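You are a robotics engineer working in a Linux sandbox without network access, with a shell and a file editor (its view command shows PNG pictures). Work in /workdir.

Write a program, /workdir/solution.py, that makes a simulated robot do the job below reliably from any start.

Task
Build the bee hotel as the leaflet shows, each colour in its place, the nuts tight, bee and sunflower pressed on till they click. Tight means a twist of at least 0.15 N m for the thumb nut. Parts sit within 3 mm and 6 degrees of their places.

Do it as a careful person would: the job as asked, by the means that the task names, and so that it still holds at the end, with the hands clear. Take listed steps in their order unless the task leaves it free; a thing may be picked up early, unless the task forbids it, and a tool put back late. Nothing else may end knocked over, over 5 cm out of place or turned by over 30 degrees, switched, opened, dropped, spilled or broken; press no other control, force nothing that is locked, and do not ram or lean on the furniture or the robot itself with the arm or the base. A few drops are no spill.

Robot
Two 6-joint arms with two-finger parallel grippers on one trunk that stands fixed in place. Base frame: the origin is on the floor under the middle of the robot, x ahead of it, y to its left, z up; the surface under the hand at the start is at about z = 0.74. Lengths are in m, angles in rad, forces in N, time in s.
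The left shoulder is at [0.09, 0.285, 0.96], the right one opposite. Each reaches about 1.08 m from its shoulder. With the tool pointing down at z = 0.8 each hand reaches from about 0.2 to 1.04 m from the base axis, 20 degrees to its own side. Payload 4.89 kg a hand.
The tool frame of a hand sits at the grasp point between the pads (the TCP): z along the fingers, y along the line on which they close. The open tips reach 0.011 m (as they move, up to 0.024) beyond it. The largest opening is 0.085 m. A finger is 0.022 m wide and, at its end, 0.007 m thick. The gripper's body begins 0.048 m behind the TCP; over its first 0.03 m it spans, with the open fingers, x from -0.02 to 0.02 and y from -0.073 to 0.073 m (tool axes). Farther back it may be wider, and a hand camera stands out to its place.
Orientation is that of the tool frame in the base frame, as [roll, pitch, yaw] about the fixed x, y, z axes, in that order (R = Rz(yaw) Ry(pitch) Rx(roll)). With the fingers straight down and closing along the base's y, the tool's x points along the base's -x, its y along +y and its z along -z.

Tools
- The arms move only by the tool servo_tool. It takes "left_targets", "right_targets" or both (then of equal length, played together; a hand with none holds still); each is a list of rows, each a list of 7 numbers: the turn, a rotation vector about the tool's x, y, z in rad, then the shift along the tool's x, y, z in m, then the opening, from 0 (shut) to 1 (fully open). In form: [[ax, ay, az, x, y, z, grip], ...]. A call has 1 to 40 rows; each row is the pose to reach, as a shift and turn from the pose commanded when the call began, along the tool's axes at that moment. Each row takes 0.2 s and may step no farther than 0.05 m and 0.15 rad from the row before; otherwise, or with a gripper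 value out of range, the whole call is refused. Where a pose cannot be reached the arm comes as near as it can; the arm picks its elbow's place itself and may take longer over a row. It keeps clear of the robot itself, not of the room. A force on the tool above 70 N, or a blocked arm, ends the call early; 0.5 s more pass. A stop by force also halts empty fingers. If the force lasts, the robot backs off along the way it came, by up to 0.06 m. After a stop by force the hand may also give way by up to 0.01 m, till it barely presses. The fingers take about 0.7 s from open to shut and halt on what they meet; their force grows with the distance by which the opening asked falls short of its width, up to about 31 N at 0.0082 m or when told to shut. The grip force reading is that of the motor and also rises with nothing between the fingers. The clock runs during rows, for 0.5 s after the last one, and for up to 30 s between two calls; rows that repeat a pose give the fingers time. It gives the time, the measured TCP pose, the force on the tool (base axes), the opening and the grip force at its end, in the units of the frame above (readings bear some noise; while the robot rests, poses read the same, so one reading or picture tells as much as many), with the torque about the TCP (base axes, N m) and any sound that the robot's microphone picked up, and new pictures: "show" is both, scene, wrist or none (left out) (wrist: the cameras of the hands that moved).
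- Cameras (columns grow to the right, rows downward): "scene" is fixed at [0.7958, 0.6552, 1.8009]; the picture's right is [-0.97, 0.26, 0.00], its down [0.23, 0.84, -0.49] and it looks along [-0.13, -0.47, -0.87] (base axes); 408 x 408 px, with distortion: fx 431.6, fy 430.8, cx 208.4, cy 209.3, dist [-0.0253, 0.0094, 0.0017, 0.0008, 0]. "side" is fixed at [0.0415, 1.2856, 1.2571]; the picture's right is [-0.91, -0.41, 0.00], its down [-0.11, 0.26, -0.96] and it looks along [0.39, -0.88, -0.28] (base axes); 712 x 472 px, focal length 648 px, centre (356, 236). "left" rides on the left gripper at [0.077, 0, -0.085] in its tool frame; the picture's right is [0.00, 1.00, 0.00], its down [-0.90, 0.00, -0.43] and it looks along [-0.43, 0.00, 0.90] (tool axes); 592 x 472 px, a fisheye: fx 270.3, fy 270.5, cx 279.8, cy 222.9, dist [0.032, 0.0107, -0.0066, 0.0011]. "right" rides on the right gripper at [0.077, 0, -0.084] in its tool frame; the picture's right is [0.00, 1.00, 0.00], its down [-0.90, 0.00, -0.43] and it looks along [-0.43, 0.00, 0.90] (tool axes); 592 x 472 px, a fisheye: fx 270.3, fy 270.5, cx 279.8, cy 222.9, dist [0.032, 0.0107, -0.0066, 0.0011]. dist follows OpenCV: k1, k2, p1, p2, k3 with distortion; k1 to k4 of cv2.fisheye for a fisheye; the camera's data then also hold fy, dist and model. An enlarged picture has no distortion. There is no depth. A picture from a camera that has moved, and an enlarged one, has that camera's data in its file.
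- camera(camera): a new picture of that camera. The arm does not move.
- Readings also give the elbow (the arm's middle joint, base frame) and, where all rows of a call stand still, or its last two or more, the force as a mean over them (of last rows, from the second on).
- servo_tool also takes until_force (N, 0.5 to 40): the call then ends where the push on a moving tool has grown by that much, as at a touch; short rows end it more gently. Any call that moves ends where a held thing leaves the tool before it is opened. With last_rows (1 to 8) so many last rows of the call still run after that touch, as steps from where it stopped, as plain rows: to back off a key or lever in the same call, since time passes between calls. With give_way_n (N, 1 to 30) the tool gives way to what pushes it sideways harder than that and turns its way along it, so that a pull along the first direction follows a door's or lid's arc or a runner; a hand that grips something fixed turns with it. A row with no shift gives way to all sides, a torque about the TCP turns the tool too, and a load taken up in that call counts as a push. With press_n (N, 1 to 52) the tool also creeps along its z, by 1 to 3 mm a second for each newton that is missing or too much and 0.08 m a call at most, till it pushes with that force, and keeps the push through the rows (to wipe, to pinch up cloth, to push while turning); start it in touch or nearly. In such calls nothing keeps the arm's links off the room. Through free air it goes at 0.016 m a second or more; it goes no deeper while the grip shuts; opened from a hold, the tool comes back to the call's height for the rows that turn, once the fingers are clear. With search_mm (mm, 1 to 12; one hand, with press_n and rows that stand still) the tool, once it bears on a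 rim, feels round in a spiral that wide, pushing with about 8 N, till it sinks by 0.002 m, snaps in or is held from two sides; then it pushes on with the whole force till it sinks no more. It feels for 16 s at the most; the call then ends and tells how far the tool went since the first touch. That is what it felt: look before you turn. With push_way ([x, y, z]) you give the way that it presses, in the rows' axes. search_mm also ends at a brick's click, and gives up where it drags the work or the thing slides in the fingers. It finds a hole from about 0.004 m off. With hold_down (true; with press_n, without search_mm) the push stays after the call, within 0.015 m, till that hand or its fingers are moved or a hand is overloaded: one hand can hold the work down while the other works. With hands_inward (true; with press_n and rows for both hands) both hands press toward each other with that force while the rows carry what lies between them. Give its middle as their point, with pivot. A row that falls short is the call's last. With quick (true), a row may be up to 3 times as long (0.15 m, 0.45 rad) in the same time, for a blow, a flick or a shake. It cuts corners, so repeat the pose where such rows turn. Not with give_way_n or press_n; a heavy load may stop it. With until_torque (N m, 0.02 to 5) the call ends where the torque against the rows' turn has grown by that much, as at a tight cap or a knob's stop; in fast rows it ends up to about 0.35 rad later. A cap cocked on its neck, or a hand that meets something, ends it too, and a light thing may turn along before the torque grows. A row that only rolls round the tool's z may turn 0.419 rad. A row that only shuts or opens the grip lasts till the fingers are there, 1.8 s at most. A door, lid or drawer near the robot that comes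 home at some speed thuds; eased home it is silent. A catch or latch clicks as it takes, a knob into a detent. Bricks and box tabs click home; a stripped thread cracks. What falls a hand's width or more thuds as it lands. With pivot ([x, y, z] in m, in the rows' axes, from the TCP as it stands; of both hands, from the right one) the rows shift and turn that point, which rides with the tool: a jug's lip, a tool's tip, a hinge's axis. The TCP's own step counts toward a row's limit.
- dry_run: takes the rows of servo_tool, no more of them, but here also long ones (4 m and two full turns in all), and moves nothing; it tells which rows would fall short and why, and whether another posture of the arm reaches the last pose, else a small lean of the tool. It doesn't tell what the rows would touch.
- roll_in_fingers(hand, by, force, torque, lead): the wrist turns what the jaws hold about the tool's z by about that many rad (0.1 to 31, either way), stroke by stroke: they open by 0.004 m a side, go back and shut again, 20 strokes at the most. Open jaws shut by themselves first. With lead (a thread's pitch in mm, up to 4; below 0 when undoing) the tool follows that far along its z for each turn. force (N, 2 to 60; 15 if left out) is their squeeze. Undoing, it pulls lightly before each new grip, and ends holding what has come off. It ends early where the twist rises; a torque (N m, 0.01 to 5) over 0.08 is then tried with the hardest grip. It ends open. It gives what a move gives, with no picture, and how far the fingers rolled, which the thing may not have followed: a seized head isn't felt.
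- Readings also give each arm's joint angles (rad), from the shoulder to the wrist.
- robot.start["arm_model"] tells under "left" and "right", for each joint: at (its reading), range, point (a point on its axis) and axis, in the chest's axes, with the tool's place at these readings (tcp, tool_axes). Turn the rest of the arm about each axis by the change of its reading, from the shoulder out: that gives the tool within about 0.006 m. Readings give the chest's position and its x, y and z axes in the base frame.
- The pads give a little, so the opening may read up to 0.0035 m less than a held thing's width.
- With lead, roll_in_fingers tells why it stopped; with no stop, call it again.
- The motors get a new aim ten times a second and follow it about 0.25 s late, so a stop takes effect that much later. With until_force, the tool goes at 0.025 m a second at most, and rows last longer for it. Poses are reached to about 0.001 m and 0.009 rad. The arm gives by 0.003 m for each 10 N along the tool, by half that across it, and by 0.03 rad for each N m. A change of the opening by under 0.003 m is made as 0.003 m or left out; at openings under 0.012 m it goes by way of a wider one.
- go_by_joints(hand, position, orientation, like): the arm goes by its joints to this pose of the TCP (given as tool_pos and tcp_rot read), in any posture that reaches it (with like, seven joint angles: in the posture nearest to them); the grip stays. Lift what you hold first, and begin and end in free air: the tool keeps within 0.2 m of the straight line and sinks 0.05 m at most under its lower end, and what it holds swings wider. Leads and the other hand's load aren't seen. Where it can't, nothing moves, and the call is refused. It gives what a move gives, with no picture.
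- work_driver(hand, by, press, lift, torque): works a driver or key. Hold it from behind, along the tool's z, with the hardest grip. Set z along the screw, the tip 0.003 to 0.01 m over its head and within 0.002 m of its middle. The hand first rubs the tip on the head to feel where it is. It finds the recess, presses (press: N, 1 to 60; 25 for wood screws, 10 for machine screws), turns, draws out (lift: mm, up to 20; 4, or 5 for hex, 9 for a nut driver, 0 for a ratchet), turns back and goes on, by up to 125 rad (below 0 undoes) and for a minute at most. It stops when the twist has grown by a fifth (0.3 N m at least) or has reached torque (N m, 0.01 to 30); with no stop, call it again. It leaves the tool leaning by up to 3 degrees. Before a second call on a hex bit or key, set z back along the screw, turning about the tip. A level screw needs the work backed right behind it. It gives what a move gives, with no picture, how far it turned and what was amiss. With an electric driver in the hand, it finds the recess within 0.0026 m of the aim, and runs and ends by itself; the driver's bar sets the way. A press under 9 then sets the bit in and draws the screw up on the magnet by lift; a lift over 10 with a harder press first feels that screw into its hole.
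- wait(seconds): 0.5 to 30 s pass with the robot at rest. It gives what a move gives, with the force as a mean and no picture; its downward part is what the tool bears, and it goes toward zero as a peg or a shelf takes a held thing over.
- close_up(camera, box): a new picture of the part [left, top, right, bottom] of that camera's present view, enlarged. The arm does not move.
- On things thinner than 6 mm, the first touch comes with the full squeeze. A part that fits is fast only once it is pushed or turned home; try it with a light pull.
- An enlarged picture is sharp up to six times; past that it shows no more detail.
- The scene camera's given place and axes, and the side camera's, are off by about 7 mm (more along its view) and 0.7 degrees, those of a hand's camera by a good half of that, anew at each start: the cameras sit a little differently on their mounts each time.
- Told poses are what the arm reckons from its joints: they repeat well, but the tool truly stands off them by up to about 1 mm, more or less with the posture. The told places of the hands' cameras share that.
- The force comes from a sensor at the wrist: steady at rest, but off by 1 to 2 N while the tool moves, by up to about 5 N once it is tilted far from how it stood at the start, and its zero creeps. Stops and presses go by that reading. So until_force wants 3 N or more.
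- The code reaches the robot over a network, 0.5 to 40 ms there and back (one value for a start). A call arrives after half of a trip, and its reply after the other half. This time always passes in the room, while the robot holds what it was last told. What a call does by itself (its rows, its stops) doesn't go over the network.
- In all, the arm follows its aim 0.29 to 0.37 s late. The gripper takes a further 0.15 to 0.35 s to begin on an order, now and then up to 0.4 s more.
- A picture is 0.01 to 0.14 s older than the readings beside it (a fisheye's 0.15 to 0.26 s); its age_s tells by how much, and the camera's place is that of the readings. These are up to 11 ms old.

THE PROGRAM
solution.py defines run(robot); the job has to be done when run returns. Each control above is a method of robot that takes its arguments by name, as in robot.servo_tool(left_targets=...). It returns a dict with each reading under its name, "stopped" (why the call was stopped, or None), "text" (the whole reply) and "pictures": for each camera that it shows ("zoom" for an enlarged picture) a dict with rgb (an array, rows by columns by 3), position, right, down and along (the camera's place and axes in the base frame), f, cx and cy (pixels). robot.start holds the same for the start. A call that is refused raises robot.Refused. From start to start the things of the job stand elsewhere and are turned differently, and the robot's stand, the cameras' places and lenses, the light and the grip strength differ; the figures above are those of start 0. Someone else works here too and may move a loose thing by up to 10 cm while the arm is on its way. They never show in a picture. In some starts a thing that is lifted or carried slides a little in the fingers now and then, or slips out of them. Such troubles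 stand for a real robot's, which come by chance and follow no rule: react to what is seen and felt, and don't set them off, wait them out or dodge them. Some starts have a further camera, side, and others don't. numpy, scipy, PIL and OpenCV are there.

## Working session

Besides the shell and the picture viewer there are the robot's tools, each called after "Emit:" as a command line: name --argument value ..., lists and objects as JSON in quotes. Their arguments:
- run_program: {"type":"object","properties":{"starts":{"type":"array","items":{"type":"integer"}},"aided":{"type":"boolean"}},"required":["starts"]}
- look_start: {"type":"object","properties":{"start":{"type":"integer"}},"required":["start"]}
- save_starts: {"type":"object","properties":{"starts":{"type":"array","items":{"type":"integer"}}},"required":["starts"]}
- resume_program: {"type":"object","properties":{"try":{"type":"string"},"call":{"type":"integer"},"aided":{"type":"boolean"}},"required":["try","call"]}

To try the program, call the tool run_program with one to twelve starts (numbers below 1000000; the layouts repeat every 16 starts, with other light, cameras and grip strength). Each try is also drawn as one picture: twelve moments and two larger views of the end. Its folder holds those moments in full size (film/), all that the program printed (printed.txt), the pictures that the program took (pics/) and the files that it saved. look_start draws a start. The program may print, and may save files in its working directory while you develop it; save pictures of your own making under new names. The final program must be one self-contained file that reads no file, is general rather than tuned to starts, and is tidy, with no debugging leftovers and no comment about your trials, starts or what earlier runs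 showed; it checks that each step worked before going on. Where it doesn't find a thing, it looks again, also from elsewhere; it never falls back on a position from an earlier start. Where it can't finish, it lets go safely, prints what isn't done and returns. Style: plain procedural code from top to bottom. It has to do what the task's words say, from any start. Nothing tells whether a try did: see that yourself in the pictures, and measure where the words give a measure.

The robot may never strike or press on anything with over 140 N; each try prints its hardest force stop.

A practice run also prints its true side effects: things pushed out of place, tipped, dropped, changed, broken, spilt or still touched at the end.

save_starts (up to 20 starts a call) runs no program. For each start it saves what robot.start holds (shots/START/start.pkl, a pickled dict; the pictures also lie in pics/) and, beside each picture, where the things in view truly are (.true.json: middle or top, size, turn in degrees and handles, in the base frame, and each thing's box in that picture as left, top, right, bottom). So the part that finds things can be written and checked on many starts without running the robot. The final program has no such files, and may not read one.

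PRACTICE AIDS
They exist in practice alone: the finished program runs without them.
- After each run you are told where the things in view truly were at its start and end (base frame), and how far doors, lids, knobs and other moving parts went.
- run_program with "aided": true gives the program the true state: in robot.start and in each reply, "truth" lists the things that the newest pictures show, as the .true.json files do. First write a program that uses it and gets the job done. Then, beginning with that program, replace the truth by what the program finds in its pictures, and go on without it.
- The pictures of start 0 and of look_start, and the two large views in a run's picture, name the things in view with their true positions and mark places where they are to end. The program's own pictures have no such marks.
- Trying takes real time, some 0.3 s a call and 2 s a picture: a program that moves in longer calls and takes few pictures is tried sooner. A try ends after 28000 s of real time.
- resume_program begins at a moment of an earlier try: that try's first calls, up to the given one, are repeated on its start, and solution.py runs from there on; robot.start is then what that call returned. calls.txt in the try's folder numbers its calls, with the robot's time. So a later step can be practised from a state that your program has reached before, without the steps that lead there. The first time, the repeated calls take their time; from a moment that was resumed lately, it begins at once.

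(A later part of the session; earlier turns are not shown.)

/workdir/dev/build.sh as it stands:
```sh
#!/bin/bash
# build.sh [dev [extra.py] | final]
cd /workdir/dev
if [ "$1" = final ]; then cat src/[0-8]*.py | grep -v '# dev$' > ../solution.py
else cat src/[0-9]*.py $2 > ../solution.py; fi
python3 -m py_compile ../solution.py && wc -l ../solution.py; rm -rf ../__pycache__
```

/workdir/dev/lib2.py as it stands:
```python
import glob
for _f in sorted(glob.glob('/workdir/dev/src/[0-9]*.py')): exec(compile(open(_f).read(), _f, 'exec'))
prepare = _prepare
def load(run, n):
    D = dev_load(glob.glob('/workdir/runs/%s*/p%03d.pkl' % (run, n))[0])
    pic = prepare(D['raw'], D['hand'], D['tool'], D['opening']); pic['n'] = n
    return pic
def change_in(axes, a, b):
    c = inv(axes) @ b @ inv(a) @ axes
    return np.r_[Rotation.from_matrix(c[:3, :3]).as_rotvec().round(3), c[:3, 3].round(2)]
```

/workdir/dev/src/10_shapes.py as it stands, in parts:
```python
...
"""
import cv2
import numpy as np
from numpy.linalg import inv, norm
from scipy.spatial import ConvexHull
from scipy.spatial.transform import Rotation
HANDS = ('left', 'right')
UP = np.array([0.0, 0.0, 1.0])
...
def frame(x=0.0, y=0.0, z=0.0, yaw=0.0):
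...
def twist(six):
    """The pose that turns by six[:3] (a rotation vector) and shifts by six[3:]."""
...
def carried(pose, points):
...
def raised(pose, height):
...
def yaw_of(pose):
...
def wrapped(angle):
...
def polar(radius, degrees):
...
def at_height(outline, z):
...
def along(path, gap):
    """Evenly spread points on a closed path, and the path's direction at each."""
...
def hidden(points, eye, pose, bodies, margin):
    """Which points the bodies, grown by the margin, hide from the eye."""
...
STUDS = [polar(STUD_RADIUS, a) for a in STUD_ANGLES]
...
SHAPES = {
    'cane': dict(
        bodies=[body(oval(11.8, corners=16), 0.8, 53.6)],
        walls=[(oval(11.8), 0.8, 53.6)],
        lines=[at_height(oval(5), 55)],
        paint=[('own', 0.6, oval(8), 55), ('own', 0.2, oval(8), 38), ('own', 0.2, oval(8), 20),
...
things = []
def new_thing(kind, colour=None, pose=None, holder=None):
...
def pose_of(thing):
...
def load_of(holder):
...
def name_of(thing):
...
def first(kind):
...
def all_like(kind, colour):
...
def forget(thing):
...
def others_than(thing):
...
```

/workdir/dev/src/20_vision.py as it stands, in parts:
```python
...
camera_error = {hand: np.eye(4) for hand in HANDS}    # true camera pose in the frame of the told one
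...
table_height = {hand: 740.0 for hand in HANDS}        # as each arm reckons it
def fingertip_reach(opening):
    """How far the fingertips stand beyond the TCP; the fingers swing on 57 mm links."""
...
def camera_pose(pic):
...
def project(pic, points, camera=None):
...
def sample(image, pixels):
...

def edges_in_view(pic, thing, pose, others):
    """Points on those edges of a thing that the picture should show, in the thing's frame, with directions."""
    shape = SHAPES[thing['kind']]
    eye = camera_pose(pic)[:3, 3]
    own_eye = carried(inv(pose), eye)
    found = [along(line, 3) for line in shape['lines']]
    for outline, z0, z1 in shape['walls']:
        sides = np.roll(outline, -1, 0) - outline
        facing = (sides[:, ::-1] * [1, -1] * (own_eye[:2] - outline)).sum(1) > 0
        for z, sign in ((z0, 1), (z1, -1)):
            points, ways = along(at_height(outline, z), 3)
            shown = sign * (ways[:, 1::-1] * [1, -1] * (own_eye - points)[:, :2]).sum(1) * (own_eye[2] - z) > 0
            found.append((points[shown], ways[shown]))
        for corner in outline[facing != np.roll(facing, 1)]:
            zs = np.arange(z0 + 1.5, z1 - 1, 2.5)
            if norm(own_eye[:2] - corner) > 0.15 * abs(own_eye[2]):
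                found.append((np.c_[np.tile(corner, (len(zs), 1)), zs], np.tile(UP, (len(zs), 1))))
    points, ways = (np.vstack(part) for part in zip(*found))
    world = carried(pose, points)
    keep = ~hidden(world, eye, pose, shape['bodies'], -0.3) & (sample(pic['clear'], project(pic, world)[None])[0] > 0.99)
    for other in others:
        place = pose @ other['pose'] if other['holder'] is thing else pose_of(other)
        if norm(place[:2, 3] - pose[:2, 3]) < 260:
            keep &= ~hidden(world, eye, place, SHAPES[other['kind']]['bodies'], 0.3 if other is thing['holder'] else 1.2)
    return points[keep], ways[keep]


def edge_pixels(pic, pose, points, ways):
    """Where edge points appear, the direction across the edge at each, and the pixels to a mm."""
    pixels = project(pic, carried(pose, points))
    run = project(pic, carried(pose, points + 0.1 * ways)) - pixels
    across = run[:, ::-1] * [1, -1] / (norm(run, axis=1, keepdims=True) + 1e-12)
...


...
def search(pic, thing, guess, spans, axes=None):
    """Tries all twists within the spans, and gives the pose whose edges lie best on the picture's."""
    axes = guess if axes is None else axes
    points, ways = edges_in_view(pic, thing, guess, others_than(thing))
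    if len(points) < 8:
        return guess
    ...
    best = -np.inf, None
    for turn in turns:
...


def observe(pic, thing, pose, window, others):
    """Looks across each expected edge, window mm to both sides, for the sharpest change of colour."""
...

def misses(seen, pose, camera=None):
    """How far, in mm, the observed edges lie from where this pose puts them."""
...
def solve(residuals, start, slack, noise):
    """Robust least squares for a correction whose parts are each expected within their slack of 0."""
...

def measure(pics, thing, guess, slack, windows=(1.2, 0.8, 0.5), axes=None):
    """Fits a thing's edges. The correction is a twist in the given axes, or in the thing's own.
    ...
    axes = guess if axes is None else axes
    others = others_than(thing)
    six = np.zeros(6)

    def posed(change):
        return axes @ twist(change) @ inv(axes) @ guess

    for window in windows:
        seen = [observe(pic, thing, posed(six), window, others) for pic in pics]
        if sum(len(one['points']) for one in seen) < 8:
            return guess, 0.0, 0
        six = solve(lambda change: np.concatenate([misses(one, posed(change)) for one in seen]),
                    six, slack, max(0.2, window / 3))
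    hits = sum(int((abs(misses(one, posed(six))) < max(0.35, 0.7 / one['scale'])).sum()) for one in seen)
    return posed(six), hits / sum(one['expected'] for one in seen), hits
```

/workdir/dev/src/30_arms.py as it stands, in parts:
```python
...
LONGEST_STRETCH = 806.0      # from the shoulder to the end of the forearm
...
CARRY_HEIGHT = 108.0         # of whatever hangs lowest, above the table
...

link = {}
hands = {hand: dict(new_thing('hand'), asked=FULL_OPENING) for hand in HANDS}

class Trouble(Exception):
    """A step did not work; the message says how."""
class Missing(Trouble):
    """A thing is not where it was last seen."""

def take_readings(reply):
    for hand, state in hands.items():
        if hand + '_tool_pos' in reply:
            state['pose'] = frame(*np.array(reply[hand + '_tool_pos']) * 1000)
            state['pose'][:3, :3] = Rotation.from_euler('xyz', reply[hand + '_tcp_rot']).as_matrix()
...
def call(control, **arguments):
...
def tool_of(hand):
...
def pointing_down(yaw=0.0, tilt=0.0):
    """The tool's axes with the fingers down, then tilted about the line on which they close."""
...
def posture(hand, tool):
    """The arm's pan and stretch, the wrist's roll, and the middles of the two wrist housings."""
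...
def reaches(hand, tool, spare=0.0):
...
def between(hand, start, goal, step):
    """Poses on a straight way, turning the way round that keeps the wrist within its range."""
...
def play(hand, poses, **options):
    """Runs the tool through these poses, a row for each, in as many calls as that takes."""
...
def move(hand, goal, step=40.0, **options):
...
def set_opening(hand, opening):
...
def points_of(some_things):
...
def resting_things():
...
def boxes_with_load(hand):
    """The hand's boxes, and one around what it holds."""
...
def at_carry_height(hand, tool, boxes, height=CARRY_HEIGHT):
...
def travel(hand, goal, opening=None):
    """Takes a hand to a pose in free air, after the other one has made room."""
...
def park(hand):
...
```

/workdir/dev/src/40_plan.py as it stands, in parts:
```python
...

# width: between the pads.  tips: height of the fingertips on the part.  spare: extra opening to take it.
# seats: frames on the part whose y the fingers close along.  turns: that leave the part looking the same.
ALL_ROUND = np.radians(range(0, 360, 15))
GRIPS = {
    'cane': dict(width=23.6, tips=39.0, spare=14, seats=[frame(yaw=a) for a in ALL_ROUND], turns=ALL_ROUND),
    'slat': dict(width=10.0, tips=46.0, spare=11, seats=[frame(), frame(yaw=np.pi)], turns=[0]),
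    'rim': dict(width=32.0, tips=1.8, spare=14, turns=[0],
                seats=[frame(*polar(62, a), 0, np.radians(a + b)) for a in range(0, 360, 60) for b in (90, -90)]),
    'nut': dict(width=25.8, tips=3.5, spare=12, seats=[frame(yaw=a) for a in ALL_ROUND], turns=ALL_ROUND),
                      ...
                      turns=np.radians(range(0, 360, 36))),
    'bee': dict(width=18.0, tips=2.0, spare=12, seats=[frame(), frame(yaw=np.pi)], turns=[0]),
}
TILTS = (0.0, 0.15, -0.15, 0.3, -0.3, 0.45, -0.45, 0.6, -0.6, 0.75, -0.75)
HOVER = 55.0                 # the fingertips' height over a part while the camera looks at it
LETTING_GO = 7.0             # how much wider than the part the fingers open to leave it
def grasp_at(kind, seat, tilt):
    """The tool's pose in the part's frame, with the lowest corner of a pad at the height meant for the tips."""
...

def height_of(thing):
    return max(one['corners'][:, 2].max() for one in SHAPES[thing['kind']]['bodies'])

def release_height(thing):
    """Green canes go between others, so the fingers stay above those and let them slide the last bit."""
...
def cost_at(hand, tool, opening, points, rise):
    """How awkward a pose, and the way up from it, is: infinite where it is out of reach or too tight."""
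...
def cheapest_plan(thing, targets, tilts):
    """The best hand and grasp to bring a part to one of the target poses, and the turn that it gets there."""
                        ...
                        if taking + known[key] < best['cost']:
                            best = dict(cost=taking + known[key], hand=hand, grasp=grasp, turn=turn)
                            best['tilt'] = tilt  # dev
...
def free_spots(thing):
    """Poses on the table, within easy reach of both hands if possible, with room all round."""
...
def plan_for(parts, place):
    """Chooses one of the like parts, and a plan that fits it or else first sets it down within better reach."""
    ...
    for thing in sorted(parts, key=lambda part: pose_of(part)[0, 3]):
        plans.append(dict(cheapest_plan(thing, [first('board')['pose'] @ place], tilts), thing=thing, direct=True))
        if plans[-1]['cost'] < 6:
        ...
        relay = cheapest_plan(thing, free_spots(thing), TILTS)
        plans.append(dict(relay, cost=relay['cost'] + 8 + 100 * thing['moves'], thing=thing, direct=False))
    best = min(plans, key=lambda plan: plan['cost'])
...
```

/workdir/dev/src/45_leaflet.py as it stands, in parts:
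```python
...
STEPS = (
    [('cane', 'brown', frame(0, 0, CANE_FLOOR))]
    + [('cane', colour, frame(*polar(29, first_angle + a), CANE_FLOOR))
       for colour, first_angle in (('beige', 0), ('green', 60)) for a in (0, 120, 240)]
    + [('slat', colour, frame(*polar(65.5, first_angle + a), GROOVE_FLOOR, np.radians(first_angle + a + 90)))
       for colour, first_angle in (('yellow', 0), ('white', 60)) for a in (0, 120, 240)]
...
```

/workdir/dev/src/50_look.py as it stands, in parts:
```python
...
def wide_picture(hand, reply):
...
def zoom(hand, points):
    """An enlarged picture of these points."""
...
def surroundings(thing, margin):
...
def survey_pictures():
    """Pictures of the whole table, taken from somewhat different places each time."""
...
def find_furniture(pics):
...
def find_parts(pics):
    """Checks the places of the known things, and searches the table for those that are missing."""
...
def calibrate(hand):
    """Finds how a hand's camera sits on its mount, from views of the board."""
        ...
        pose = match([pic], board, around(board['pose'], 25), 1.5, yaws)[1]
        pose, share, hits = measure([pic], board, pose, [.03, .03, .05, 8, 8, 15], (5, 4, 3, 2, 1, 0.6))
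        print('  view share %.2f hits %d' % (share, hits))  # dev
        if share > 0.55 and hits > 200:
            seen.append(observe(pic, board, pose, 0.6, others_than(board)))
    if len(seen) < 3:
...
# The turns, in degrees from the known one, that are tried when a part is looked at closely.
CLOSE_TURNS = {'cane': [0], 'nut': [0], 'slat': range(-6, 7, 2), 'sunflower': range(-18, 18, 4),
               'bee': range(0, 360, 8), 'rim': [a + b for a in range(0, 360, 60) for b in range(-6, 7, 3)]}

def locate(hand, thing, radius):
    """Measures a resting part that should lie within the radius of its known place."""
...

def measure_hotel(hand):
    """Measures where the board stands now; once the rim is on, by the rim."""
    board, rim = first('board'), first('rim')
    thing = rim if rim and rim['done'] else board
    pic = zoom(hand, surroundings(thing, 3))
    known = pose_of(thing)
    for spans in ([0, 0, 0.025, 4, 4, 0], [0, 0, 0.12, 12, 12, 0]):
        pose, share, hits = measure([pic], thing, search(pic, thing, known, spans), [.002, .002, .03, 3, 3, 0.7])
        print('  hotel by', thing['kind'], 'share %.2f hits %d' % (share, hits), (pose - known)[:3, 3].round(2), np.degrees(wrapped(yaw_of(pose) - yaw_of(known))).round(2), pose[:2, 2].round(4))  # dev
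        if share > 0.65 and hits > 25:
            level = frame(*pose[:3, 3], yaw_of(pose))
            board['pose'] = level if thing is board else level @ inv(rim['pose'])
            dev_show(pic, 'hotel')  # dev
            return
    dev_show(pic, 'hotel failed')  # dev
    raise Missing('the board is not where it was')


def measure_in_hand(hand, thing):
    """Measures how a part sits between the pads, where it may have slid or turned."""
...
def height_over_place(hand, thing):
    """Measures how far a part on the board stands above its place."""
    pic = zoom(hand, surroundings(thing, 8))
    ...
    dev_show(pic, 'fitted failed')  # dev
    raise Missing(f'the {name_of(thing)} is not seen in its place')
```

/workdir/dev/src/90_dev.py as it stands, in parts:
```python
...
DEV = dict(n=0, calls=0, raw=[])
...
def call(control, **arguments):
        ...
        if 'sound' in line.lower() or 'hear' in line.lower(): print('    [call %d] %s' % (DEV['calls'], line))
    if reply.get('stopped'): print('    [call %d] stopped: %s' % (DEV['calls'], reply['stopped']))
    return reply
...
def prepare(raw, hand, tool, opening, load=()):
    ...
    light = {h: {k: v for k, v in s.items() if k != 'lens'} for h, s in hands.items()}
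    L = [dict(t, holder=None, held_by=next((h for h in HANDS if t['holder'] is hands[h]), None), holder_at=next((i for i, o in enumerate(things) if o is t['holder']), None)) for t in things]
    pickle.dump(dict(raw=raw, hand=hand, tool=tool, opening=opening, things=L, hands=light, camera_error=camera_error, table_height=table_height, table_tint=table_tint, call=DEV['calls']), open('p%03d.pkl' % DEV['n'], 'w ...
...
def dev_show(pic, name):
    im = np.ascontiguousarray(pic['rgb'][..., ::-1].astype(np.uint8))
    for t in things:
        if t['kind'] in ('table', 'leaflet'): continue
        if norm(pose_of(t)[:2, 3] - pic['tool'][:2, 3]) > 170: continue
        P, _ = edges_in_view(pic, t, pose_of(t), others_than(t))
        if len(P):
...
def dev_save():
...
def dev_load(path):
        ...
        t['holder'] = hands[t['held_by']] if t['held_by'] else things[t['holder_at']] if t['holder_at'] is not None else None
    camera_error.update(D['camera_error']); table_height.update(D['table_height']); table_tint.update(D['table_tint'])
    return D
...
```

```bash
cd /workdir/dev; python3 - <<'EOF'
p='/workdir/dev/src/20_vision.py'; s=open(p).read()
old=s[s.index('def edges_in_view('):s.index('def edge_pixels(')]
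new='''def edges_facing(shape, eye):
    """Points on those edges of a shape that are turned toward the eye, and their directions."""
    found = [along(line, 3) for line in shape['lines']]
    for outline, z0, z1 in shape['walls']:
        sides = np.roll(outline, -1, 0) - outline
        facing = (sides[:, ::-1] * [1, -1] * (eye[:2] - outline)).sum(1) > 0
        for z, sign in ((z0, 1), (z1, -1)):
            points, ways = along(at_height(outline, z), 3)
            shown = sign * (ways[:, 1::-1] * [1, -1] * (eye - points)[:, :2]).sum(1) * (eye[2] - z) > 0
            found.append((points[shown], ways[shown]))
        for corner in outline[facing != np.roll(facing, 1)]:
            zs = np.arange(z0 + 1.5, z1 - 1, 2.5)
            if norm(eye[:2] - corner) > 0.15 * abs(eye[2]):
                found.append((np.c_[np.tile(corner, (len(zs), 1)), zs], np.tile(UP, (len(zs), 1))))
    return (np.vstack(part) for part in zip(*found))


def edges_in_view(pic, thing, pose):
    """The edges of a thing, and of the parts fitted to it, that the picture should show, in the thing's frame."""
    eye = camera_pose(pic)[:3, 3]
    places = [pose if one is thing else pose @ one['pose'] if one['holder'] is thing else pose_of(one) for one in things]
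    nearby = [(one, place) for one, place in zip(things, places) if norm(place[:2, 3] - pose[:2, 3]) < 260]
    found = []
    for one, place in nearby:
        if one is thing or one['holder'] is thing and one['done']:
            points, ways = edges_facing(SHAPES[one['kind']], carried(inv(place), eye))
            points, ways = carried(place, points), ways @ place[:3, :3].T
            keep = sample(pic['clear'], project(pic, points)[None])[0] > 0.99
            for other, other_place in nearby:
                margin = -0.3 if other is one else 0.3 if other is one['holder'] else 1.2
                keep[keep] = ~hidden(points[keep], eye, other_place, SHAPES[other['kind']]['bodies'], margin)
            found.append((carried(inv(pose), points[keep]), ways[keep] @ pose[:3, :3]))
    return (np.vstack(part) for part in zip(*found))


'''
s=s.replace(old,new)
s=s.replace("edges_in_view(pic, thing, guess, others_than(thing))","edges_in_view(pic, thing, guess)")
s=s.replace("def observe(pic, thing, pose, window, others):","def observe(pic, thing, pose, window):")
s=s.replace("edges_in_view(pic, thing, pose, others)","edges_in_view(pic, thing, pose)")
s=s.replace("def measure(pics, thing, guess, slack, windows=(1.2, 0.8, 0.5), axes=None):","def measure(pic, thing, guess, slack, windows=(1.2, 0.8, 0.5), axes=None):")
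old=s[s.index("    others = others_than(thing)\n    six"):]
new='''    six = np.zeros(6)

    def posed(change):
        return axes @ twist(change) @ inv(axes) @ guess

    for window in windows:
        seen = observe(pic, thing, posed(six), window)
        if len(seen['points']) < 8:
            return guess, 0.0, 0
        six = solve(lambda change: misses(seen, posed(change)), six, slack, max(0.2, window / 3))
    hits = int((abs(misses(seen, posed(six))) < max(0.35, 0.7 / seen['scale'])).sum())
    return posed(six), hits / seen['expected'], hits


'''
s=s.replace(old,new)
open(p,'w').write(s)

p='/workdir/dev/src/50_look.py'; s=open(p).read()
s=s.replace("measure([pic], ","measure(pic, ").replace("observe(pic, board, pose, 0.6, others_than(board))","observe(pic, board, pose, 0.6)")
old=s[s.index("def measure_hotel"):s.index("def measure_in_hand")]
new='''def measure_hotel(hand):
    """Measures where the board, with all that is fitted to it, stands now."""
    board = first('board')
    pic = zoom(hand, surroundings(board, 3))
    for spans in ([0, 0, 0.025, 4, 4, 0], [0, 0, 0.15, 12, 12, 0]):
        pose = search(pic, board, board['pose'], spans)
        pose, share, hits = measure(pic, board, pose, [.002, .002, .03, 3, 3, 0.7])
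        print('  hotel share %.2f hits %d' % (share, hits), (pose - board['pose'])[:3, 3].round(2), np.degrees(wrapped(yaw_of(pose) - yaw_of(board['pose']))).round(2), pose[:2, 2].round(4))  # dev
        if share > 0.6 and hits > 40:
            board['pose'] = frame(*pose[:3, 3], yaw_of(pose))
            dev_show(pic, 'hotel')  # dev
            return
    dev_show(pic, 'hotel failed')  # dev
    raise Missing('the board is not where it was')


'''
s=s.replace(old,new)
s=s.replace('''    """Measures how far a part on the board stands above its place."""''','''    """Measures how far a part on the board stands above its place; gives None where it is not seen."""''')
s=s.replace("""    raise Missing(f'the {name_of(thing)} is not seen in its place')
""","""    return None
""")
s=s.replace("""CLOSE_TURNS = {'cane': [0], 'nut': [0], 'slat': range(-6, 7, 2), 'sunflower': range(-18, 18, 4),
               'bee': range(0, 360, 8), 'rim': [a + b for a in range(0, 360, 60) for b in range(-6, 7, 3)]}""",
"""CLOSE_TURNS = {'cane': [0], 'nut': [0], 'slat': range(-6, 7, 2), 'board': range(-6, 7, 2),
               'sunflower': range(-18, 18, 4), 'bee': range(0, 360, 8),
               'rim': [a + b for a in range(0, 360, 60) for b in range(-6, 7, 3)]}""")
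open(p,'w').write(s)

p='/workdir/dev/src/40_plan.py'; s=open(p).read()
s=s.replace("""    'bee': dict(width=18.0, tips=2.0, spare=12, seats=[frame(), frame(yaw=np.pi)], turns=[0]),
""","""    'bee': dict(width=18.0, tips=2.0, spare=12, seats=[frame(), frame(yaw=np.pi)], turns=[0]),
    'board': dict(width=6.0, tips=62.0, spare=20, turns=[0],
                  seats=[frame(*stud, 0, a) for stud in STUDS for a in ALL_ROUND[::2]]),
""")
s=s.replace("""best = dict(cost=taking + known[key], hand=hand, grasp=grasp, turn=turn)""","""best = dict(cost=taking + known[key], hand=hand, thing=thing, grasp=grasp, turn=turn)""")
s=s.replace("tilts), thing=thing, direct=True))","tilts), direct=True))").replace("100 * thing['moves'], thing=thing, direct=False","100 * thing['moves'], direct=False")
open(p,'w').write(s)

p='/workdir/dev/src/90_dev.py'; s=open(p).read()
s=s.replace("edges_in_view(pic, t, pose_of(t), others_than(t))","edges_in_view(pic, t, pose_of(t))")
s=s.replace("if t['kind'] in ('table', 'leaflet'): continue","if t['kind'] in ('table', 'leaflet') or t['done']: continue")
s=s.replace("print('    [call %d] stopped: %s' % (DEV['calls'], reply['stopped']))","print('    [call %d] stopped: %s' % (DEV['calls'], reply['stopped'].replace('the force on the tool changed by as much as was asked; the commanded pose now lies on the row\\'s line, as far along as the tool got', 'touch')))")
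s=s.replace("L = [dict(t, holder=None,","L = [dict(t, plan=t.get('plan') and dict(t['plan'], thing=None), holder=None,")
s=s.replace("    camera_error.update(D","    for t in things:\n        t.setdefault('moves', 0)\n        if t.get('plan'): t['plan']['thing'] = t\n    camera_error.update(D")
open(p,'w').write(s)
p='/workdir/dev/lib.py'; s=open(p).read()
s=s.replace("edges_in_view(pic, t, pose_of(t), others_than(t))","edges_in_view(pic, t, pose_of(t))")
open(p,'w').write(s)

p='/workdir/dev/src/30_arms.py'; s=open(p).read()
s=s.replace("link = {}\n","link = dict(robot=None, surveys=0, heard='')\n")
s=s.replace("""    take_readings(reply)
    return reply
""","""    take_readings(reply)
    link['heard'] += ' '.join(line for line in reply['text'].splitlines() if line.startswith('heard'))
    return reply
""")
open(p,'w').write(s)
EOF
cat > src/60_handle.py <<'EOF'
# ---------------------------------------------------------------- handling a part

def grips(hand, thing):
    return abs(hands[hand]['opening'] - GRIPS[thing['kind']]['width'] + 0.4) < 3


def grasp(plan):
    """Looks at a thing from above and again from close by, and shuts the fingers on it."""
    hand, thing = plan['hand'], plan['thing']
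    grip, known = GRIPS[thing['kind']], pose_of(thing)
    depth = height_of(thing) - grip['tips']
    print('pick', name_of(thing), hand, plan['tilt'], round(plan['cost'], 1), plan.get('direct'), known[:2, 3].round())  # dev
    travel(hand, raised(known @ plan['grasp'], depth + HOVER), grip['width'] + grip['spare'])
    locate(hand, thing, 12)
    if abs(wrapped(yaw_of(pose_of(thing)) - yaw_of(known))) > 0.2:
        return False
    move(hand, raised(pose_of(thing) @ plan['grasp'], depth + 6), 5.0)
    locate(hand, thing, 4)
    if move(hand, pose_of(thing) @ plan['grasp'], 4.0, until_force=6)['stopped']:
        raise Missing(f'the fingers met something beside the {name_of(thing)}')
    reply = set_opening(hand, 0)
    print('  shut %.1f' % hands[hand]['opening'], reply[hand + '_grip_force'], hands[hand]['force'], (tool_of(hand) - pose_of(thing) @ plan['grasp'])[:3, 3].round(2))  # dev
    if not grips(hand, thing):
        raise Missing(f'the fingers missed the {name_of(thing)}')
    return True


def lift(plan):
    """Takes up the part that the fingers have shut on."""
    hand, thing = plan['hand'], plan['thing']
    held = inv(tool_of(hand)) @ pose_of(thing)
    held[1, 3] = inv(plan['grasp'])[1, 3]
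    thing.update(holder=hands[hand], pose=held, plan=plan)
    if move(hand, raised(tool_of(hand), 20), 5.0)['stopped'] or not grips(hand, thing):
        raise Trouble(f'the {name_of(thing)} did not come up')


def tool_for(thing, pose):
    return pose @ inv(thing['pose'])


def lower(hand, thing, target, mouth, end):
    """Lowers a held part toward the target until it touches, slowly at the mouth and at the end.

    Heights count from the target; it returns the height that the part got to."""
    for stages in ([(mouth + 4, 4.0)], [(max(mouth - 3, end), 1.2), (min(mouth - 3, end + 4), 4.0), (end, 1.2)]):
        height = pose_of(thing)[2, 3] - target[2, 3]
        poses = between(hand, tool_of(hand), tool_for(thing, raised(target, height - 1.2)), 4.0)
        for goal, step in stages:
            if end <= goal < height - 2:
                poses += between(hand, poses[-1], tool_for(thing, raised(target, goal)), step + 0.4)
                height = goal
        reply = play(hand, poses, until_force=5)
        print('  lowered', bool(reply['stopped']), (pose_of(thing) - target)[:3, 3].round(2), hands[hand]['force'])  # dev
        if reply['stopped']:
            break
    if not grips(hand, thing):
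        raise Trouble(f'the {name_of(thing)} slipped out')
    return pose_of(thing)[2, 3] - target[2, 3]


def let_go(hand, thing):
    """Opens the fingers a little and draws them up until they are clear of the part."""
    set_opening(hand, hands[hand]['opening'] + LETTING_GO)
    move(hand, raised(tool_of(hand), height_of(thing) - GRIPS[thing['kind']]['tips'] + 18), 5.0)


def set_down(hand, thing):
    """Stands a held part on a free spot of the table."""
    points = points_of(resting_things())
    width = GRIPS[thing['kind']]['width'] + LETTING_GO
    spots = [spot @ frame(yaw=turn) for spot in free_spots(thing) for turn in ALL_ROUND]
    costs = [cost_at(hand, tool_for(thing, spot), width, points, CARRY_HEIGHT) for spot in spots]
    if min(costs, default=np.inf) == np.inf:
        raise Trouble(f'there is no free spot for the {name_of(thing)}')
    spot = spots[np.argmin(costs)]
    spot[2, 3] = table_height[hand]
    print('set down', name_of(thing), spot[:3, 3].round())  # dev
    travel(hand, tool_for(thing, raised(spot, 70)))
    measure_in_hand(hand, thing)
    if lower(hand, thing, spot, 0, -3) > 4:
        raise Missing('something lies on the spot that was free')
    thing.update(holder=None, pose=spot, moves=thing['moves'] + 1)
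    let_go(hand, thing)


def within_reach(board_pose):
    """Whether a hand that points straight down gets over every place on the board."""
    return all(any(posture(hand, frame(*(board_pose @ place)[:2, 3], board_pose[2, 3] + 180) @ pointing_down())[1]
                   < LONGEST_STRETCH - 6 for hand in HANDS) for _, _, place in STEPS)


def draw_board_nearer():
    """Slides the board by a stud, as little as will bring all its places within reach."""
    board = first('board')
    points = points_of([thing for thing in resting_things() if thing is not board and thing['holder'] is not board])
    shifts = (frame(*polar(length, bearing)) for length in range(10, 150, 5) for bearing in range(120, 241, 10))
    for shift in shifts:
        target = shift @ board['pose']
        if within_reach(frame(x=10) @ target) and cKDTree(points).query(points_of([dict(board, pose=target)]))[0].min() > 15:
            plan = cheapest_plan(board, [target], TILTS)
            if plan['cost'] < np.inf:
                break
    else:
        raise Trouble('the board cannot be brought within reach')
    if grasp(plan):
        print('draw board', shift[:2, 3].round())  # dev
        move(plan['hand'], shift @ tool_of(plan['hand']), 3.0, until_force=15)
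        board['pose'] = tool_of(plan['hand']) @ inv(plan['grasp'])
        let_go(plan['hand'], board)
        find_parts(survey_pictures())


EOF
cat > src/70_fit.py <<'EOF'
# ---------------------------------------------------------------- fitting a part

# For each kind: the height over its place at which it begins to fit, and how near it must come in the fingers.
FITS = {'cane': (30, 24), 'slat': (10, 5), 'rim': (18, 2.5), 'nut': (9, 7.3), 'sunflower': (6, 3), 'bee': (6, 3)}
TIGHT = 0.19                 # N m at the wrist; this leaves a margin for fingertips that rub on the rim


def put_in_place(hand, thing, place):
    """Carries a part over its place and lowers it in; where it sticks, it looks and tries again."""
    board = first('board')
    mouth, near_enough = FITS[thing['kind']]
    height = CARRY_HEIGHT - 8 - place[2, 3]
    tool = tool_for(thing, board['pose'] @ place)
    if not (reaches(hand, tool, -4) and reaches(hand, raised(tool, height), -4)):
        set_down(hand, thing)
        raise Trouble(f'the {name_of(thing)} has to be taken anew')
    travel(hand, raised(tool, height))
    for offset in ((0, 0), (0, 0), polar(0.9, 0), polar(0.9, 120), polar(0.9, 240)):
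        if not grips(hand, thing):
            raise Trouble(f'the {name_of(thing)} slipped out')
        measure_in_hand(hand, thing)
        measure_hotel(hand)
        left = lower(hand, thing, board['pose'] @ frame(*offset) @ place, 66 if thing['colour'] == 'white' else mouth,
                     release_height(thing) or -2.5)
        if left < near_enough:
            thing.update(holder=board, pose=place)
            return left
        move(hand, raised(tool_of(hand), 9), 3.0)
    raise Trouble(f'the {name_of(thing)} does not go in')


def press(hand, force):
    play(hand, [tool_of(hand)] * 12, press_n=force, push_way=[float(v) for v in -tool_of(hand)[2, :3]])


def push_home(hand, thing, force):
    """Presses on a part with the shut fingertips, and returns how far it then stands above its place."""
    tool = pose_of(thing) @ thing['plan']['grasp']
    lowest_tip = [-11 * np.sign(round(tool[2, 0], 1)), 0, fingertip_reach(0)]
    spot = (pose_of(thing) @ next(seat for seat in GRIPS[thing['kind']]['seats']
                                  if abs(seat[:3, 1] @ thing['plan']['grasp'][:3, 1]) > 0.99))[:3, 3]
    tool[:3, 3] += spot + TOPS[thing['kind']] * UP - carried(tool, np.array(lowest_tip))
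    travel(hand, raised(tool, 35), 0.0)
    touched = move(hand, raised(tool, -5), 2.0, until_force=5)['stopped']
    if touched:
        press(hand, force)
    height = tool_of(hand)[2, 3] - tool[2, 3]
    print('  pushed', bool(touched), round(height, 2), hands[hand]['force'])  # dev
    move(hand, raised(tool_of(hand), 25), 5.0)
    if not touched:
        forget(thing)
        raise Missing(f'the {name_of(thing)} is not in its place')
    return height


def check_seated(hand, thing):
    height = height_over_place(hand, thing)
    if (height is None or height > 1.8) and push_home(hand, thing, 10) > 2.2:
        raise Trouble(f'the {name_of(thing)} does not go home')


def has_clicked():
    return 'snap' in link['heard'] or 'click' in link['heard']


def take_hold_of_nut(hand, nut, roll):
    """Looks at a nut on its stud, shuts the fingers on it with the wrist at this roll, and returns its height."""
    def tool_at(height):
        upright = frame(*raised(pose_of(nut), height)[:3, 3])
        return upright @ grasp_at('nut', frame(yaw=posture(hand, upright @ pointing_down())[0] + roll), 0)

    hands[hand]['asked'] = GRIPS['nut']['width'] + GRIPS['nut']['spare']
    travel(hand, tool_at(32))
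    measure_hotel(hand)
    height = height_over_place(hand, nut)
    if height is None:
        forget(nut)
        raise Missing('the nut is not on its stud')
    blocked = move(hand, tool_at(max(height, 0.0)), 4.0, until_force=6)['stopped']
    if not blocked:
        set_opening(hand, 0)
    if blocked or not grips(hand, nut):
        raise Trouble('the fingers did not get hold of the nut')
    return height


def tighten(hand, nut):
    """Runs a nut down its stud, and turns it on until the twist stays high.

    For the last turns the hand also presses down, so that the hotel does not turn on the table."""
    twists = []
    for _ in range(10):
        height = take_hold_of_nut(hand, nut, 1.6)
        if height > 1.8:
            reply = call('roll_in_fingers', hand=hand, by=min(31.0, 2 * np.pi * (height - 0.8)), lead=1.0, torque=0.1)
            print('  rolled', reply['fingers rolled'], reply['strokes'], reply['stopped'])  # dev
            hands[hand]['asked'] = hands[hand]['opening']
            if not reply['stopped']:
                let_go(hand, nut)
                continue
            set_opening(hand, 0)
        press(hand, 7)
        z0 = tool_of(hand)[2, 3]  # dev
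        for _ in range(16):
            reply = call('servo_tool', press_n=7, **{hand + '_targets': [[0, 0, a, 0, 0, 0, 0] for a in (0.1, 0.2)]})
            twists.append(reply[hand + '_torque'][2])
            print(' %.2f/%.1f/%.1f' % (twists[-1], hands[hand]['opening'], tool_of(hand)[2, 3] - z0), end='')  # dev
            tight = len(twists) >= 9 and np.reshape(twists[-9:], (3, 3)).max(1).min() >= TIGHT
            if tight or reply['stopped']:
                break
        print()  # dev
        let_go(hand, nut)
        if tight:
            measure_hotel(hand)
            height = height_over_place(hand, nut)
            if height is not None and height < 1.8:
                return
    raise Trouble('the nut does not get tight')


def make_fast(thing):
    """Finishes a part that has been let go on its place."""
    hand = thing['plan']['hand']
    if thing['kind'] == 'nut':
        return tighten(hand, thing)
    for force in (25, 40) if thing['kind'] in ('sunflower', 'bee') else ():
        if not has_clicked():
            push_home(hand, thing, force)
    if thing['kind'] in ('sunflower', 'bee') and not has_clicked():
        raise Trouble(f'the {name_of(thing)} does not click')
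    check_seated(hand, thing)


def fit(kind, colour, place):
    """Does one step of the leaflet, going on from wherever an earlier attempt at it left off."""
    board = first('board')
    while True:
        parts = [thing for thing in all_like(kind, colour) if not thing['done']]
        if not parts:
            raise Missing(f'no {name_of(new_thing(kind, colour))} is to be seen')
        thing = next((one for one in parts if one['holder'] is board or one['holder'] in hands.values()), None)
        if thing:
            break
EOF
echo
```

```text
(no output)
```

```bash
cd /workdir/dev; python3 - <<'EOF'
p='/workdir/dev/src/70_fit.py'; s=open(p).read()
s=s[:s.index('def make_fast')]
old=s[s.index("    tool = pose_of(thing) @ thing['plan']['grasp']\n"):s.index("    travel(hand, raised(tool, 35), 0.0)")]
s=s.replace(old,'''    tool = pose_of(thing) @ thing['plan']['grasp']
    lowest_tip = np.array([-11 * np.sign(round(tool[2, 0], 1)), 0, fingertip_reach(0)])
    spot = raised(pose_of(thing) @ thing['plan']['seat'], GRIPS[thing['kind']]['top'])
    tool[:3, 3] += spot[:3, 3] - carried(tool, lowest_tip)
''')
old=s[s.index("def check_seated"):s.index("def take_hold_of_nut")]
s=s.replace(old,'''def check_seated(hand, thing):
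    height = height_over_place(hand, thing)
    if (height is None or height > 1.8) and push_home(hand, thing, 10) > 2.2:
        raise Trouble(f'the {name_of(thing)} does not go home')


def check_clicked(hand, thing):
    for force in (25, 40, None):
        if 'snap' in link['heard'] or 'click' in link['heard']:
            return
        if force:
            push_home(hand, thing, force)
    raise Trouble(f'the {name_of(thing)} does not click')


def run_down(hand, height):
    """Spins a held nut down to just over the rim, and tells whether it met resistance before that."""
    reply = call('roll_in_fingers', hand=hand, by=float(np.clip(2 * np.pi * (height - 0.8), 3, 31)), lead=1.0, torque=0.1)
    print('  rolled', reply['fingers rolled'], reply['strokes'], reply['stopped'])  # dev
    hands[hand]['asked'] = hands[hand]['opening']
    return bool(reply['stopped'])


''')
old=s[s.index("        if height > 1.8:\n            reply = call('roll"):s.index("        press(hand, 7)")]
s=s.replace(old,'''        if height > 1.8 and not run_down(hand, height):
            let_go(hand, nut)
            continue
        set_opening(hand, 0)
''')
s=s.replace("""    hands[hand]['asked'] = GRIPS['nut']['width'] + GRIPS['nut']['spare']
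    travel(hand, tool_at(32))
""","""    travel(hand, tool_at(32), GRIPS['nut']['width'] + GRIPS['nut']['spare'])
""")
s+='''def fit(kind, colour, place):
    """Goes on with a step of the leaflet from where it stands, and tells whether it is done."""
    board = first('board')
    parts = [thing for thing in all_like(kind, colour) if not thing['done']]
    if not parts:
        raise Missing(f'no {name_of(new_thing(kind, colour))} is to be seen')
    thing = next((one for one in parts if one['holder'] and one['holder']['kind'] != 'rack'), None)
    if thing is None:
        if not within_reach(board['pose']) and not any(rim['done'] for rim in all_like('rim', None)):
            draw_board_nearer()
            return False
        plan = plan_for(parts, place)
        thing = plan['thing']
        if not grasp(plan):
            return False
        lift(plan)
        if not plan['direct']:
            set_down(plan['hand'], thing)
            return False
    hand, snaps_on = thing['plan']['hand'], kind in ('sunflower', 'bee')
    if thing['holder'] is not board:
        link['heard'] = ''
        height = put_in_place(hand, thing, place @ frame(yaw=thing['plan']['turn']))
        if kind == 'nut':
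            run_down(hand, height)
        if snaps_on:
            press(hand, 20)
        let_go(hand, thing)
    if snaps_on:
        check_clicked(hand, thing)
    if kind == 'nut':
        tighten(hand, thing)
    else:
        check_seated(hand, thing)
    thing['done'] = True
    return True


'''
open(p,'w').write(s)

p='/workdir/dev/src/40_plan.py'; s=open(p).read()
old=s[s.index("def height_of"):s.index("def release_height")]
s=s.replace(old,'')
s=s.replace("height_of(thing) - GRIPS[thing['kind']]['tips']","depth_of(thing)")
s=s.replace("def release_height",'''def depth_of(thing):
    """How far down a part's sides the fingers reach."""
    return GRIPS[thing['kind']]['top'] - GRIPS[thing['kind']]['tips']


def release_height''')
old=s[s.index("# width: between"):s.index("TILTS = ")]
s=s.replace(old,'''# width: between the pads.  top, tips: heights of the part and of the fingertips on it.  spare: extra opening.
# seats: frames on the part whose y the fingers close along.  turns: that leave the part looking the same.
ALL_ROUND = np.radians(range(0, 360, 15))
ANY_SIDE = [frame(yaw=a) for a in ALL_ROUND]
BOTH_WAYS = [frame(), frame(yaw=np.pi)]
GRIPS = {
    'cane': dict(width=23.6, top=55.0, tips=39.0, spare=14, seats=ANY_SIDE, turns=ALL_ROUND),
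    'slat': dict(width=10.0, top=66.0, tips=46.0, spare=11, seats=BOTH_WAYS, turns=[0]),
    'rim': dict(width=32.0, top=9.0, tips=1.8, spare=14, turns=[0],
                seats=[frame(*polar(62, a), 0, np.radians(a + b)) for a in range(0, 360, 60) for b in (90, -90)]),
    'nut': dict(width=25.8, top=14.0, tips=3.5, spare=12, seats=ANY_SIDE, turns=ALL_ROUND),
    'sunflower': dict(width=15.0, top=15.5, tips=5.0, spare=12, seats=ANY_SIDE, turns=np.radians(range(0, 360, 36))),
    'bee': dict(width=18.0, top=15.0, tips=2.0, spare=12, seats=BOTH_WAYS, turns=[0]),
    'board': dict(width=6.0, top=90.0, tips=62.0, spare=20, turns=[0],
                  seats=[frame(*stud) @ side for stud in STUDS for side in ANY_SIDE[::2]]),
}
''')
s=s.replace("hand=hand, thing=thing, grasp=grasp, turn=turn)","hand=hand, thing=thing, seat=seat,\n                                        grasp=grasp, turn=turn)")
open(p,'w').write(s)

p='/workdir/dev/src/60_handle.py'; s=open(p).read()
s=s.replace("    depth = height_of(thing) - grip['tips']\n","    depth = depth_of(thing)\n").replace("height_of(thing) - GRIPS[thing['kind']]['tips']","depth_of(thing)")
open(p,'w').write(s)
p='/workdir/dev/src/10_shapes.py'; s=open(p).read()
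s=s.replace("import ConvexHull","import ConvexHull, cKDTree")
open(p,'w').write(s)
EOF
cat > src/80_run.py <<'EOF'
# ---------------------------------------------------------------- the job

def begin(robot):
    link['robot'] = robot
    take_readings(robot.start)
    for hand, state in hands.items():
        state['shoulder'] = 1000 * (np.array(robot.start['chest position']) + robot.start['arm_model'][hand]['point'][0])
        state['lens'] = wide_picture(hand, robot.start)


def look_round():
    pics = survey_pictures()
    find_furniture(pics)
    for hand in HANDS[::-1]:
        calibrate(hand)
    find_parts(pics)
    return True


def free_hands():
    """Takes both hands up out of the work, and tells whether a part has slipped out of one."""
    slipped = False
    for hand, state in hands.items():
        for thing in load_of(state):
            set_opening(hand, 0)
            if not grips(hand, thing):
                forget(thing)
                slipped = True
        if state['asked'] == 0 and not load_of(state):
            set_opening(hand, state['opening'] + LETTING_GO)
        move(hand, at_carry_height(hand, tool_of(hand), boxes_with_load(hand)), 8.0)
    return slipped


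def persist(action, *arguments):
    """Repeats an action until it is done; after a trouble it frees the hands and, if need be, looks round again."""
    trouble, look_again = None, False
    for _ in range(9):
        try:
            if trouble:
                look_again |= free_hands()
            if look_again:
                find_parts(survey_pictures())
            trouble, look_again = None, False
            if action(*arguments):
                return
        except Trouble as new_trouble:
            trouble = new_trouble
            look_again |= isinstance(trouble, Missing)
            print(f'Trouble: {trouble}.')
            dev_save()  # dev
    raise trouble or Trouble('the step makes no headway')


def withdraw(hand):
    """Stands what a hand still holds on the table, and takes the hand away from the work."""
    try:
        for thing in load_of(hands[hand]):
            set_down(hand, thing)
        park(hand)
    except Trouble as trouble:
        print(f'The {hand} hand stays where it is: {trouble}.')


def run(robot):
    begin(robot)
    steps = list(STEPS)
    try:
        persist(look_round)
        while steps:
            dev_save()  # dev
            persist(fit, *steps[0])
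            steps.pop(0)
        print('The bee hotel is built.')
    except Trouble as trouble:
        print(f'Stopped, as {trouble}. Not done:', ', '.join(name_of(new_thing(*step[:2])) for step in steps))
        with contextlib.suppress(Trouble):
            free_hands()
    for hand in HANDS:
        withdraw(hand)
EOF
sed -i 's/^import cv2$/import contextlib\n\nimport cv2/' src/10_shapes.py
cat > t3.py <<'EOF'
exec(open('lib.py').read())
import pickle, sys, time
hands['left']['shoulder']=np.array([60,420,960.]); hands['right']['shoulder']=np.array([60,-420,960.])
for s in map(int, sys.argv[1:]):
    t0=time.time()
    things[:]=pickle.load(open('layout%d.pkl'%s,'rb')); board=first('board'); out=[]
    for t in things: t['moves']=0
    if not within_reach(board['pose']):
        def grasp(plan): out.append('DRAW'); print(plan['hand'], plan['seat'][:2,3], plan['tilt']); return True
        def move(hand, goal, *a, **k):
            board['pose'] = goal @ inv(tool_of(hand)) @ board['pose']; print((goal @ inv(tool_of(hand)))[:2,3]); raise Trouble
        try: draw_board_nearer()
        except Trouble as e: print(e)
    for kind,colour,place in STEPS:
        parts=[t for t in all_like(kind,colour) if t['holder'] is not board]; t=parts[0]
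        txt=(colour or kind)[:3]+':'
        try:
            for k in range(3):
                p=plan_for(parts, place); t=p['thing']
                txt+='%s%s(%.0f)'%(p['hand'][0].upper(), '%+.2f'%p['tilt'] if p['tilt'] else '', p['cost'])
                if p['direct']: break
                t['pose']=free_spots(t)[0]; t['holder']=None; t['moves']+=1; txt+='>'
        except Trouble as e: txt+='FAIL'
        t['holder']=board; t['pose']=place; t['done']=True; out.append(txt)
    print(s,'%.0fs'%(time.time()-t0),' '.join(out), flush=True)
EOF
./build.sh dev; python3 t3.py 13 0 4 7 8 9 5 11
```

```text
1528 ../solution.py
right [3.76578891e-15 6.15000000e+01] 0.0
draw board [-79.  14.]
[-78.78462024  13.89185421]

13 9s DRAW bro:L(2) bei:L(2) bei:R(1) bei:L+0.15(3) gre:L(3) gre:L+0.15(5) gre:L+0.15(4) yel:R(4) yel:L(4) yel:L(9)>R(4) whi:R(4) whi:R(4) whi:R(4) rim:R(3) nut:R(3) nut:L(9)>R(3) nut:L+0.30(11)>R(3) sun:R(3) bee:FAIL
0 7s bro:L(2) bei:L(1) bei:L(1) bei:R(2) gre:L(3) gre:L(3) gre:L(3) yel:R(4) yel:L(4) yel:L(4) whi:R(4) whi:L(4) whi:R(4) rim:R(3) nut:R(3) nut:L(3) nut:L(3) sun:R(2) bee:R(5)
4 6s bro:L+0.30(4) bei:R(1) bei:L+0.30(6) bei:L+0.30(6) gre:R(3) gre:L+0.15(4) gre:R+0.15(3) yel:R(4) yel:R(4) yel:R(4) whi:R(4) whi:R(4) whi:R(4) rim:R(3) nut:R(3) nut:L(3) nut:L(9)>R(3) sun:R(2) bee:R-0.15(5)
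7 9s bro:R(2) bei:R+0.15(4) bei:R+0.15(3) bei:L+0.15(3) gre:R(3) gre:R(3) gre:R+0.30(4) yel:R(4) yel:R(5) yel:L(4) whi:R(4) whi:R(4) whi:R(4) rim:R(3) nut:L(9)>R(3) nut:L(3) nut:L+0.15(10)>R(3) sun:R(3) bee:R(5)
8 5s bro:L(2) bei:R(1) bei:L(2) bei:L+0.30(5) gre:L-0.15(5) gre:L(3) gre:L(3) yel:R(5) yel:R(5) yel:L(4) whi:R(4) whi:R(4) whi:R(4) rim:R(3) nut:R(3) nut:L(3) nut:L(3) sun:R(2) bee:R(5)
9 6s bro:R(2) bei:L(2) bei:L(2) bei:L+0.30(4) gre:R(3) gre:R(3) gre:R(3) yel:R(4) yel:R(4) yel:R(4) whi:R(4) whi:R(4) whi:R(4) rim:R(3) nut:R(3) nut:R(3) nut:L(3) sun:R(2) bee:R(5)
5 7s bro:L+0.15(3) bei:R(2) bei:R(1) bei:R(1) gre:R(3) gre:L+0.15(3) gre:R+0.30(5) yel:R(4) yel:R(4) yel:R(4) whi:R(4) whi:R(4) whi:R(4) rim:R(3) nut:R(3) nut:R(3) nut:R(3) sun:R(2) bee:R(7)
11 5s bro:R(2) bei:R(2) bei:L(2) bei:L+0.15(3) gre:R(3) gre:L+0.30(6) gre:L+0.60(14)>R(3) yel:R(4) yel:L(4) yel:R-0.30(7) whi:R(4) whi:R(4) whi:R(4) rim:R(3) nut:L(3) nut:R(3) nut:L+0.30(11)>R(3) sun:R(2) bee:FAIL
```

```bash
cd /workdir/dev; cat > t5.py <<'EOF'
exec(open('lib2.py').read())
import re, sys, time
def dev_show(*a): pass
for run_ in ('007', '009', '010', '011'):
    txt = open(glob.glob('/workdir/runs/%s*/printed.txt' % run_)[0]).read()
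    ns = [int(n) for n in re.findall(r'board share[^\n]*\n(?:  rim share[^\n]*\n)?\s+\(v(\d+)', txt)]
    for n in ns[::3] if run_ == '007' else ns:
        pic = load(run_, n)
        for t in things: t['done'] = t['holder'] is first('board')
        zoom = lambda *a: pic
        t0 = time.time(); print(run_, n, end='')
        try: measure_hotel(pic['hand'])
        except Trouble as e: print(e)
    print('%.1fs' % (time.time() - t0))
EOF
python3 t5.py
```

```text
007 31  hotel share 0.99 hits 484 [0.23 0.3  0.15] -0.01 [0.0017 0.0006]
007 41  hotel share 0.99 hits 375 [ 0.17  0.06 -0.11] -0.05 [0.0022 0.0001]
007 55  hotel share 0.97 hits 372 [ 1.79  0.27 -0.16] -0.21 [0.0009 0.0013]
007 65  hotel share 0.94 hits 393 [ 0.18 -0.26 -0.09] 0.01 [ 0.0022 -0.0006]
007 79  hotel share 0.90 hits 410 [-0.14 -0.06  0.07] 0.0 [-0.001  -0.0001]
007 89  hotel share 0.77 hits 396 [ 0.   -0.06  0.6 ] -0.03 [-0.0027 -0.004 ]
007 103  hotel share 0.71 hits 601 [-0.13 -0.62  0.12] -0.2 [-0.0019  0.0016]
007 113  hotel share 0.58 hits 356 [-0.2   0.27  0.08] -0.03 [ 0.0029 -0.0028]
  hotel share 0.58 hits 356 [-0.2   0.27  0.08] -0.03 [ 0.0029 -0.0028]
the board is not where it was
007 127  hotel share 0.69 hits 482 [ 1.7   0.09 -0.21] -0.03 [-0.0038  0.0002]
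0.3s
009 136  hotel share 0.68 hits 297 [ 0.06  0.37 -0.45] 0.27 [-0.0022 -0.0019]
0.3s
010 145  hotel share 0.83 hits 262 [ 0.27 -0.64  0.22] -0.16 [0.0038 0.0026]
0.3s
011 152  hotel share 0.41 hits 163 [ 0.29 -2.92  0.45] -2.46 [0.0018 0.0026]
  hotel share 0.81 hits 327 [-0.38 -2.81 -0.09] -4.88 [-0.0001  0.0003]
011 154  hotel share 0.38 hits 152 [ 1.63 -4.19  0.38] -1.6 [0.0011 0.0047]
  hotel share 0.60 hits 243 [ 0.2  -5.14  0.57] -5.53 [-0.0005 -0.0011]
the board is not where it was
011 159  hotel share 0.50 hits 167 [1.76 2.28 0.07] 0.02 [-0.0005 -0.0032]
  hotel share 0.68 hits 228 [ 1.87 -2.2   0.54] -3.54 [-0.0007 -0.0007]
011 165  hotel share 0.50 hits 439 [-0.01 -1.76  0.07] -1.08 [0.0029 0.002 ]
  hotel share 0.50 hits 439 [-0.01 -1.76  0.07] -1.08 [0.0029 0.002 ]
the board is not where it was
1.3s
```

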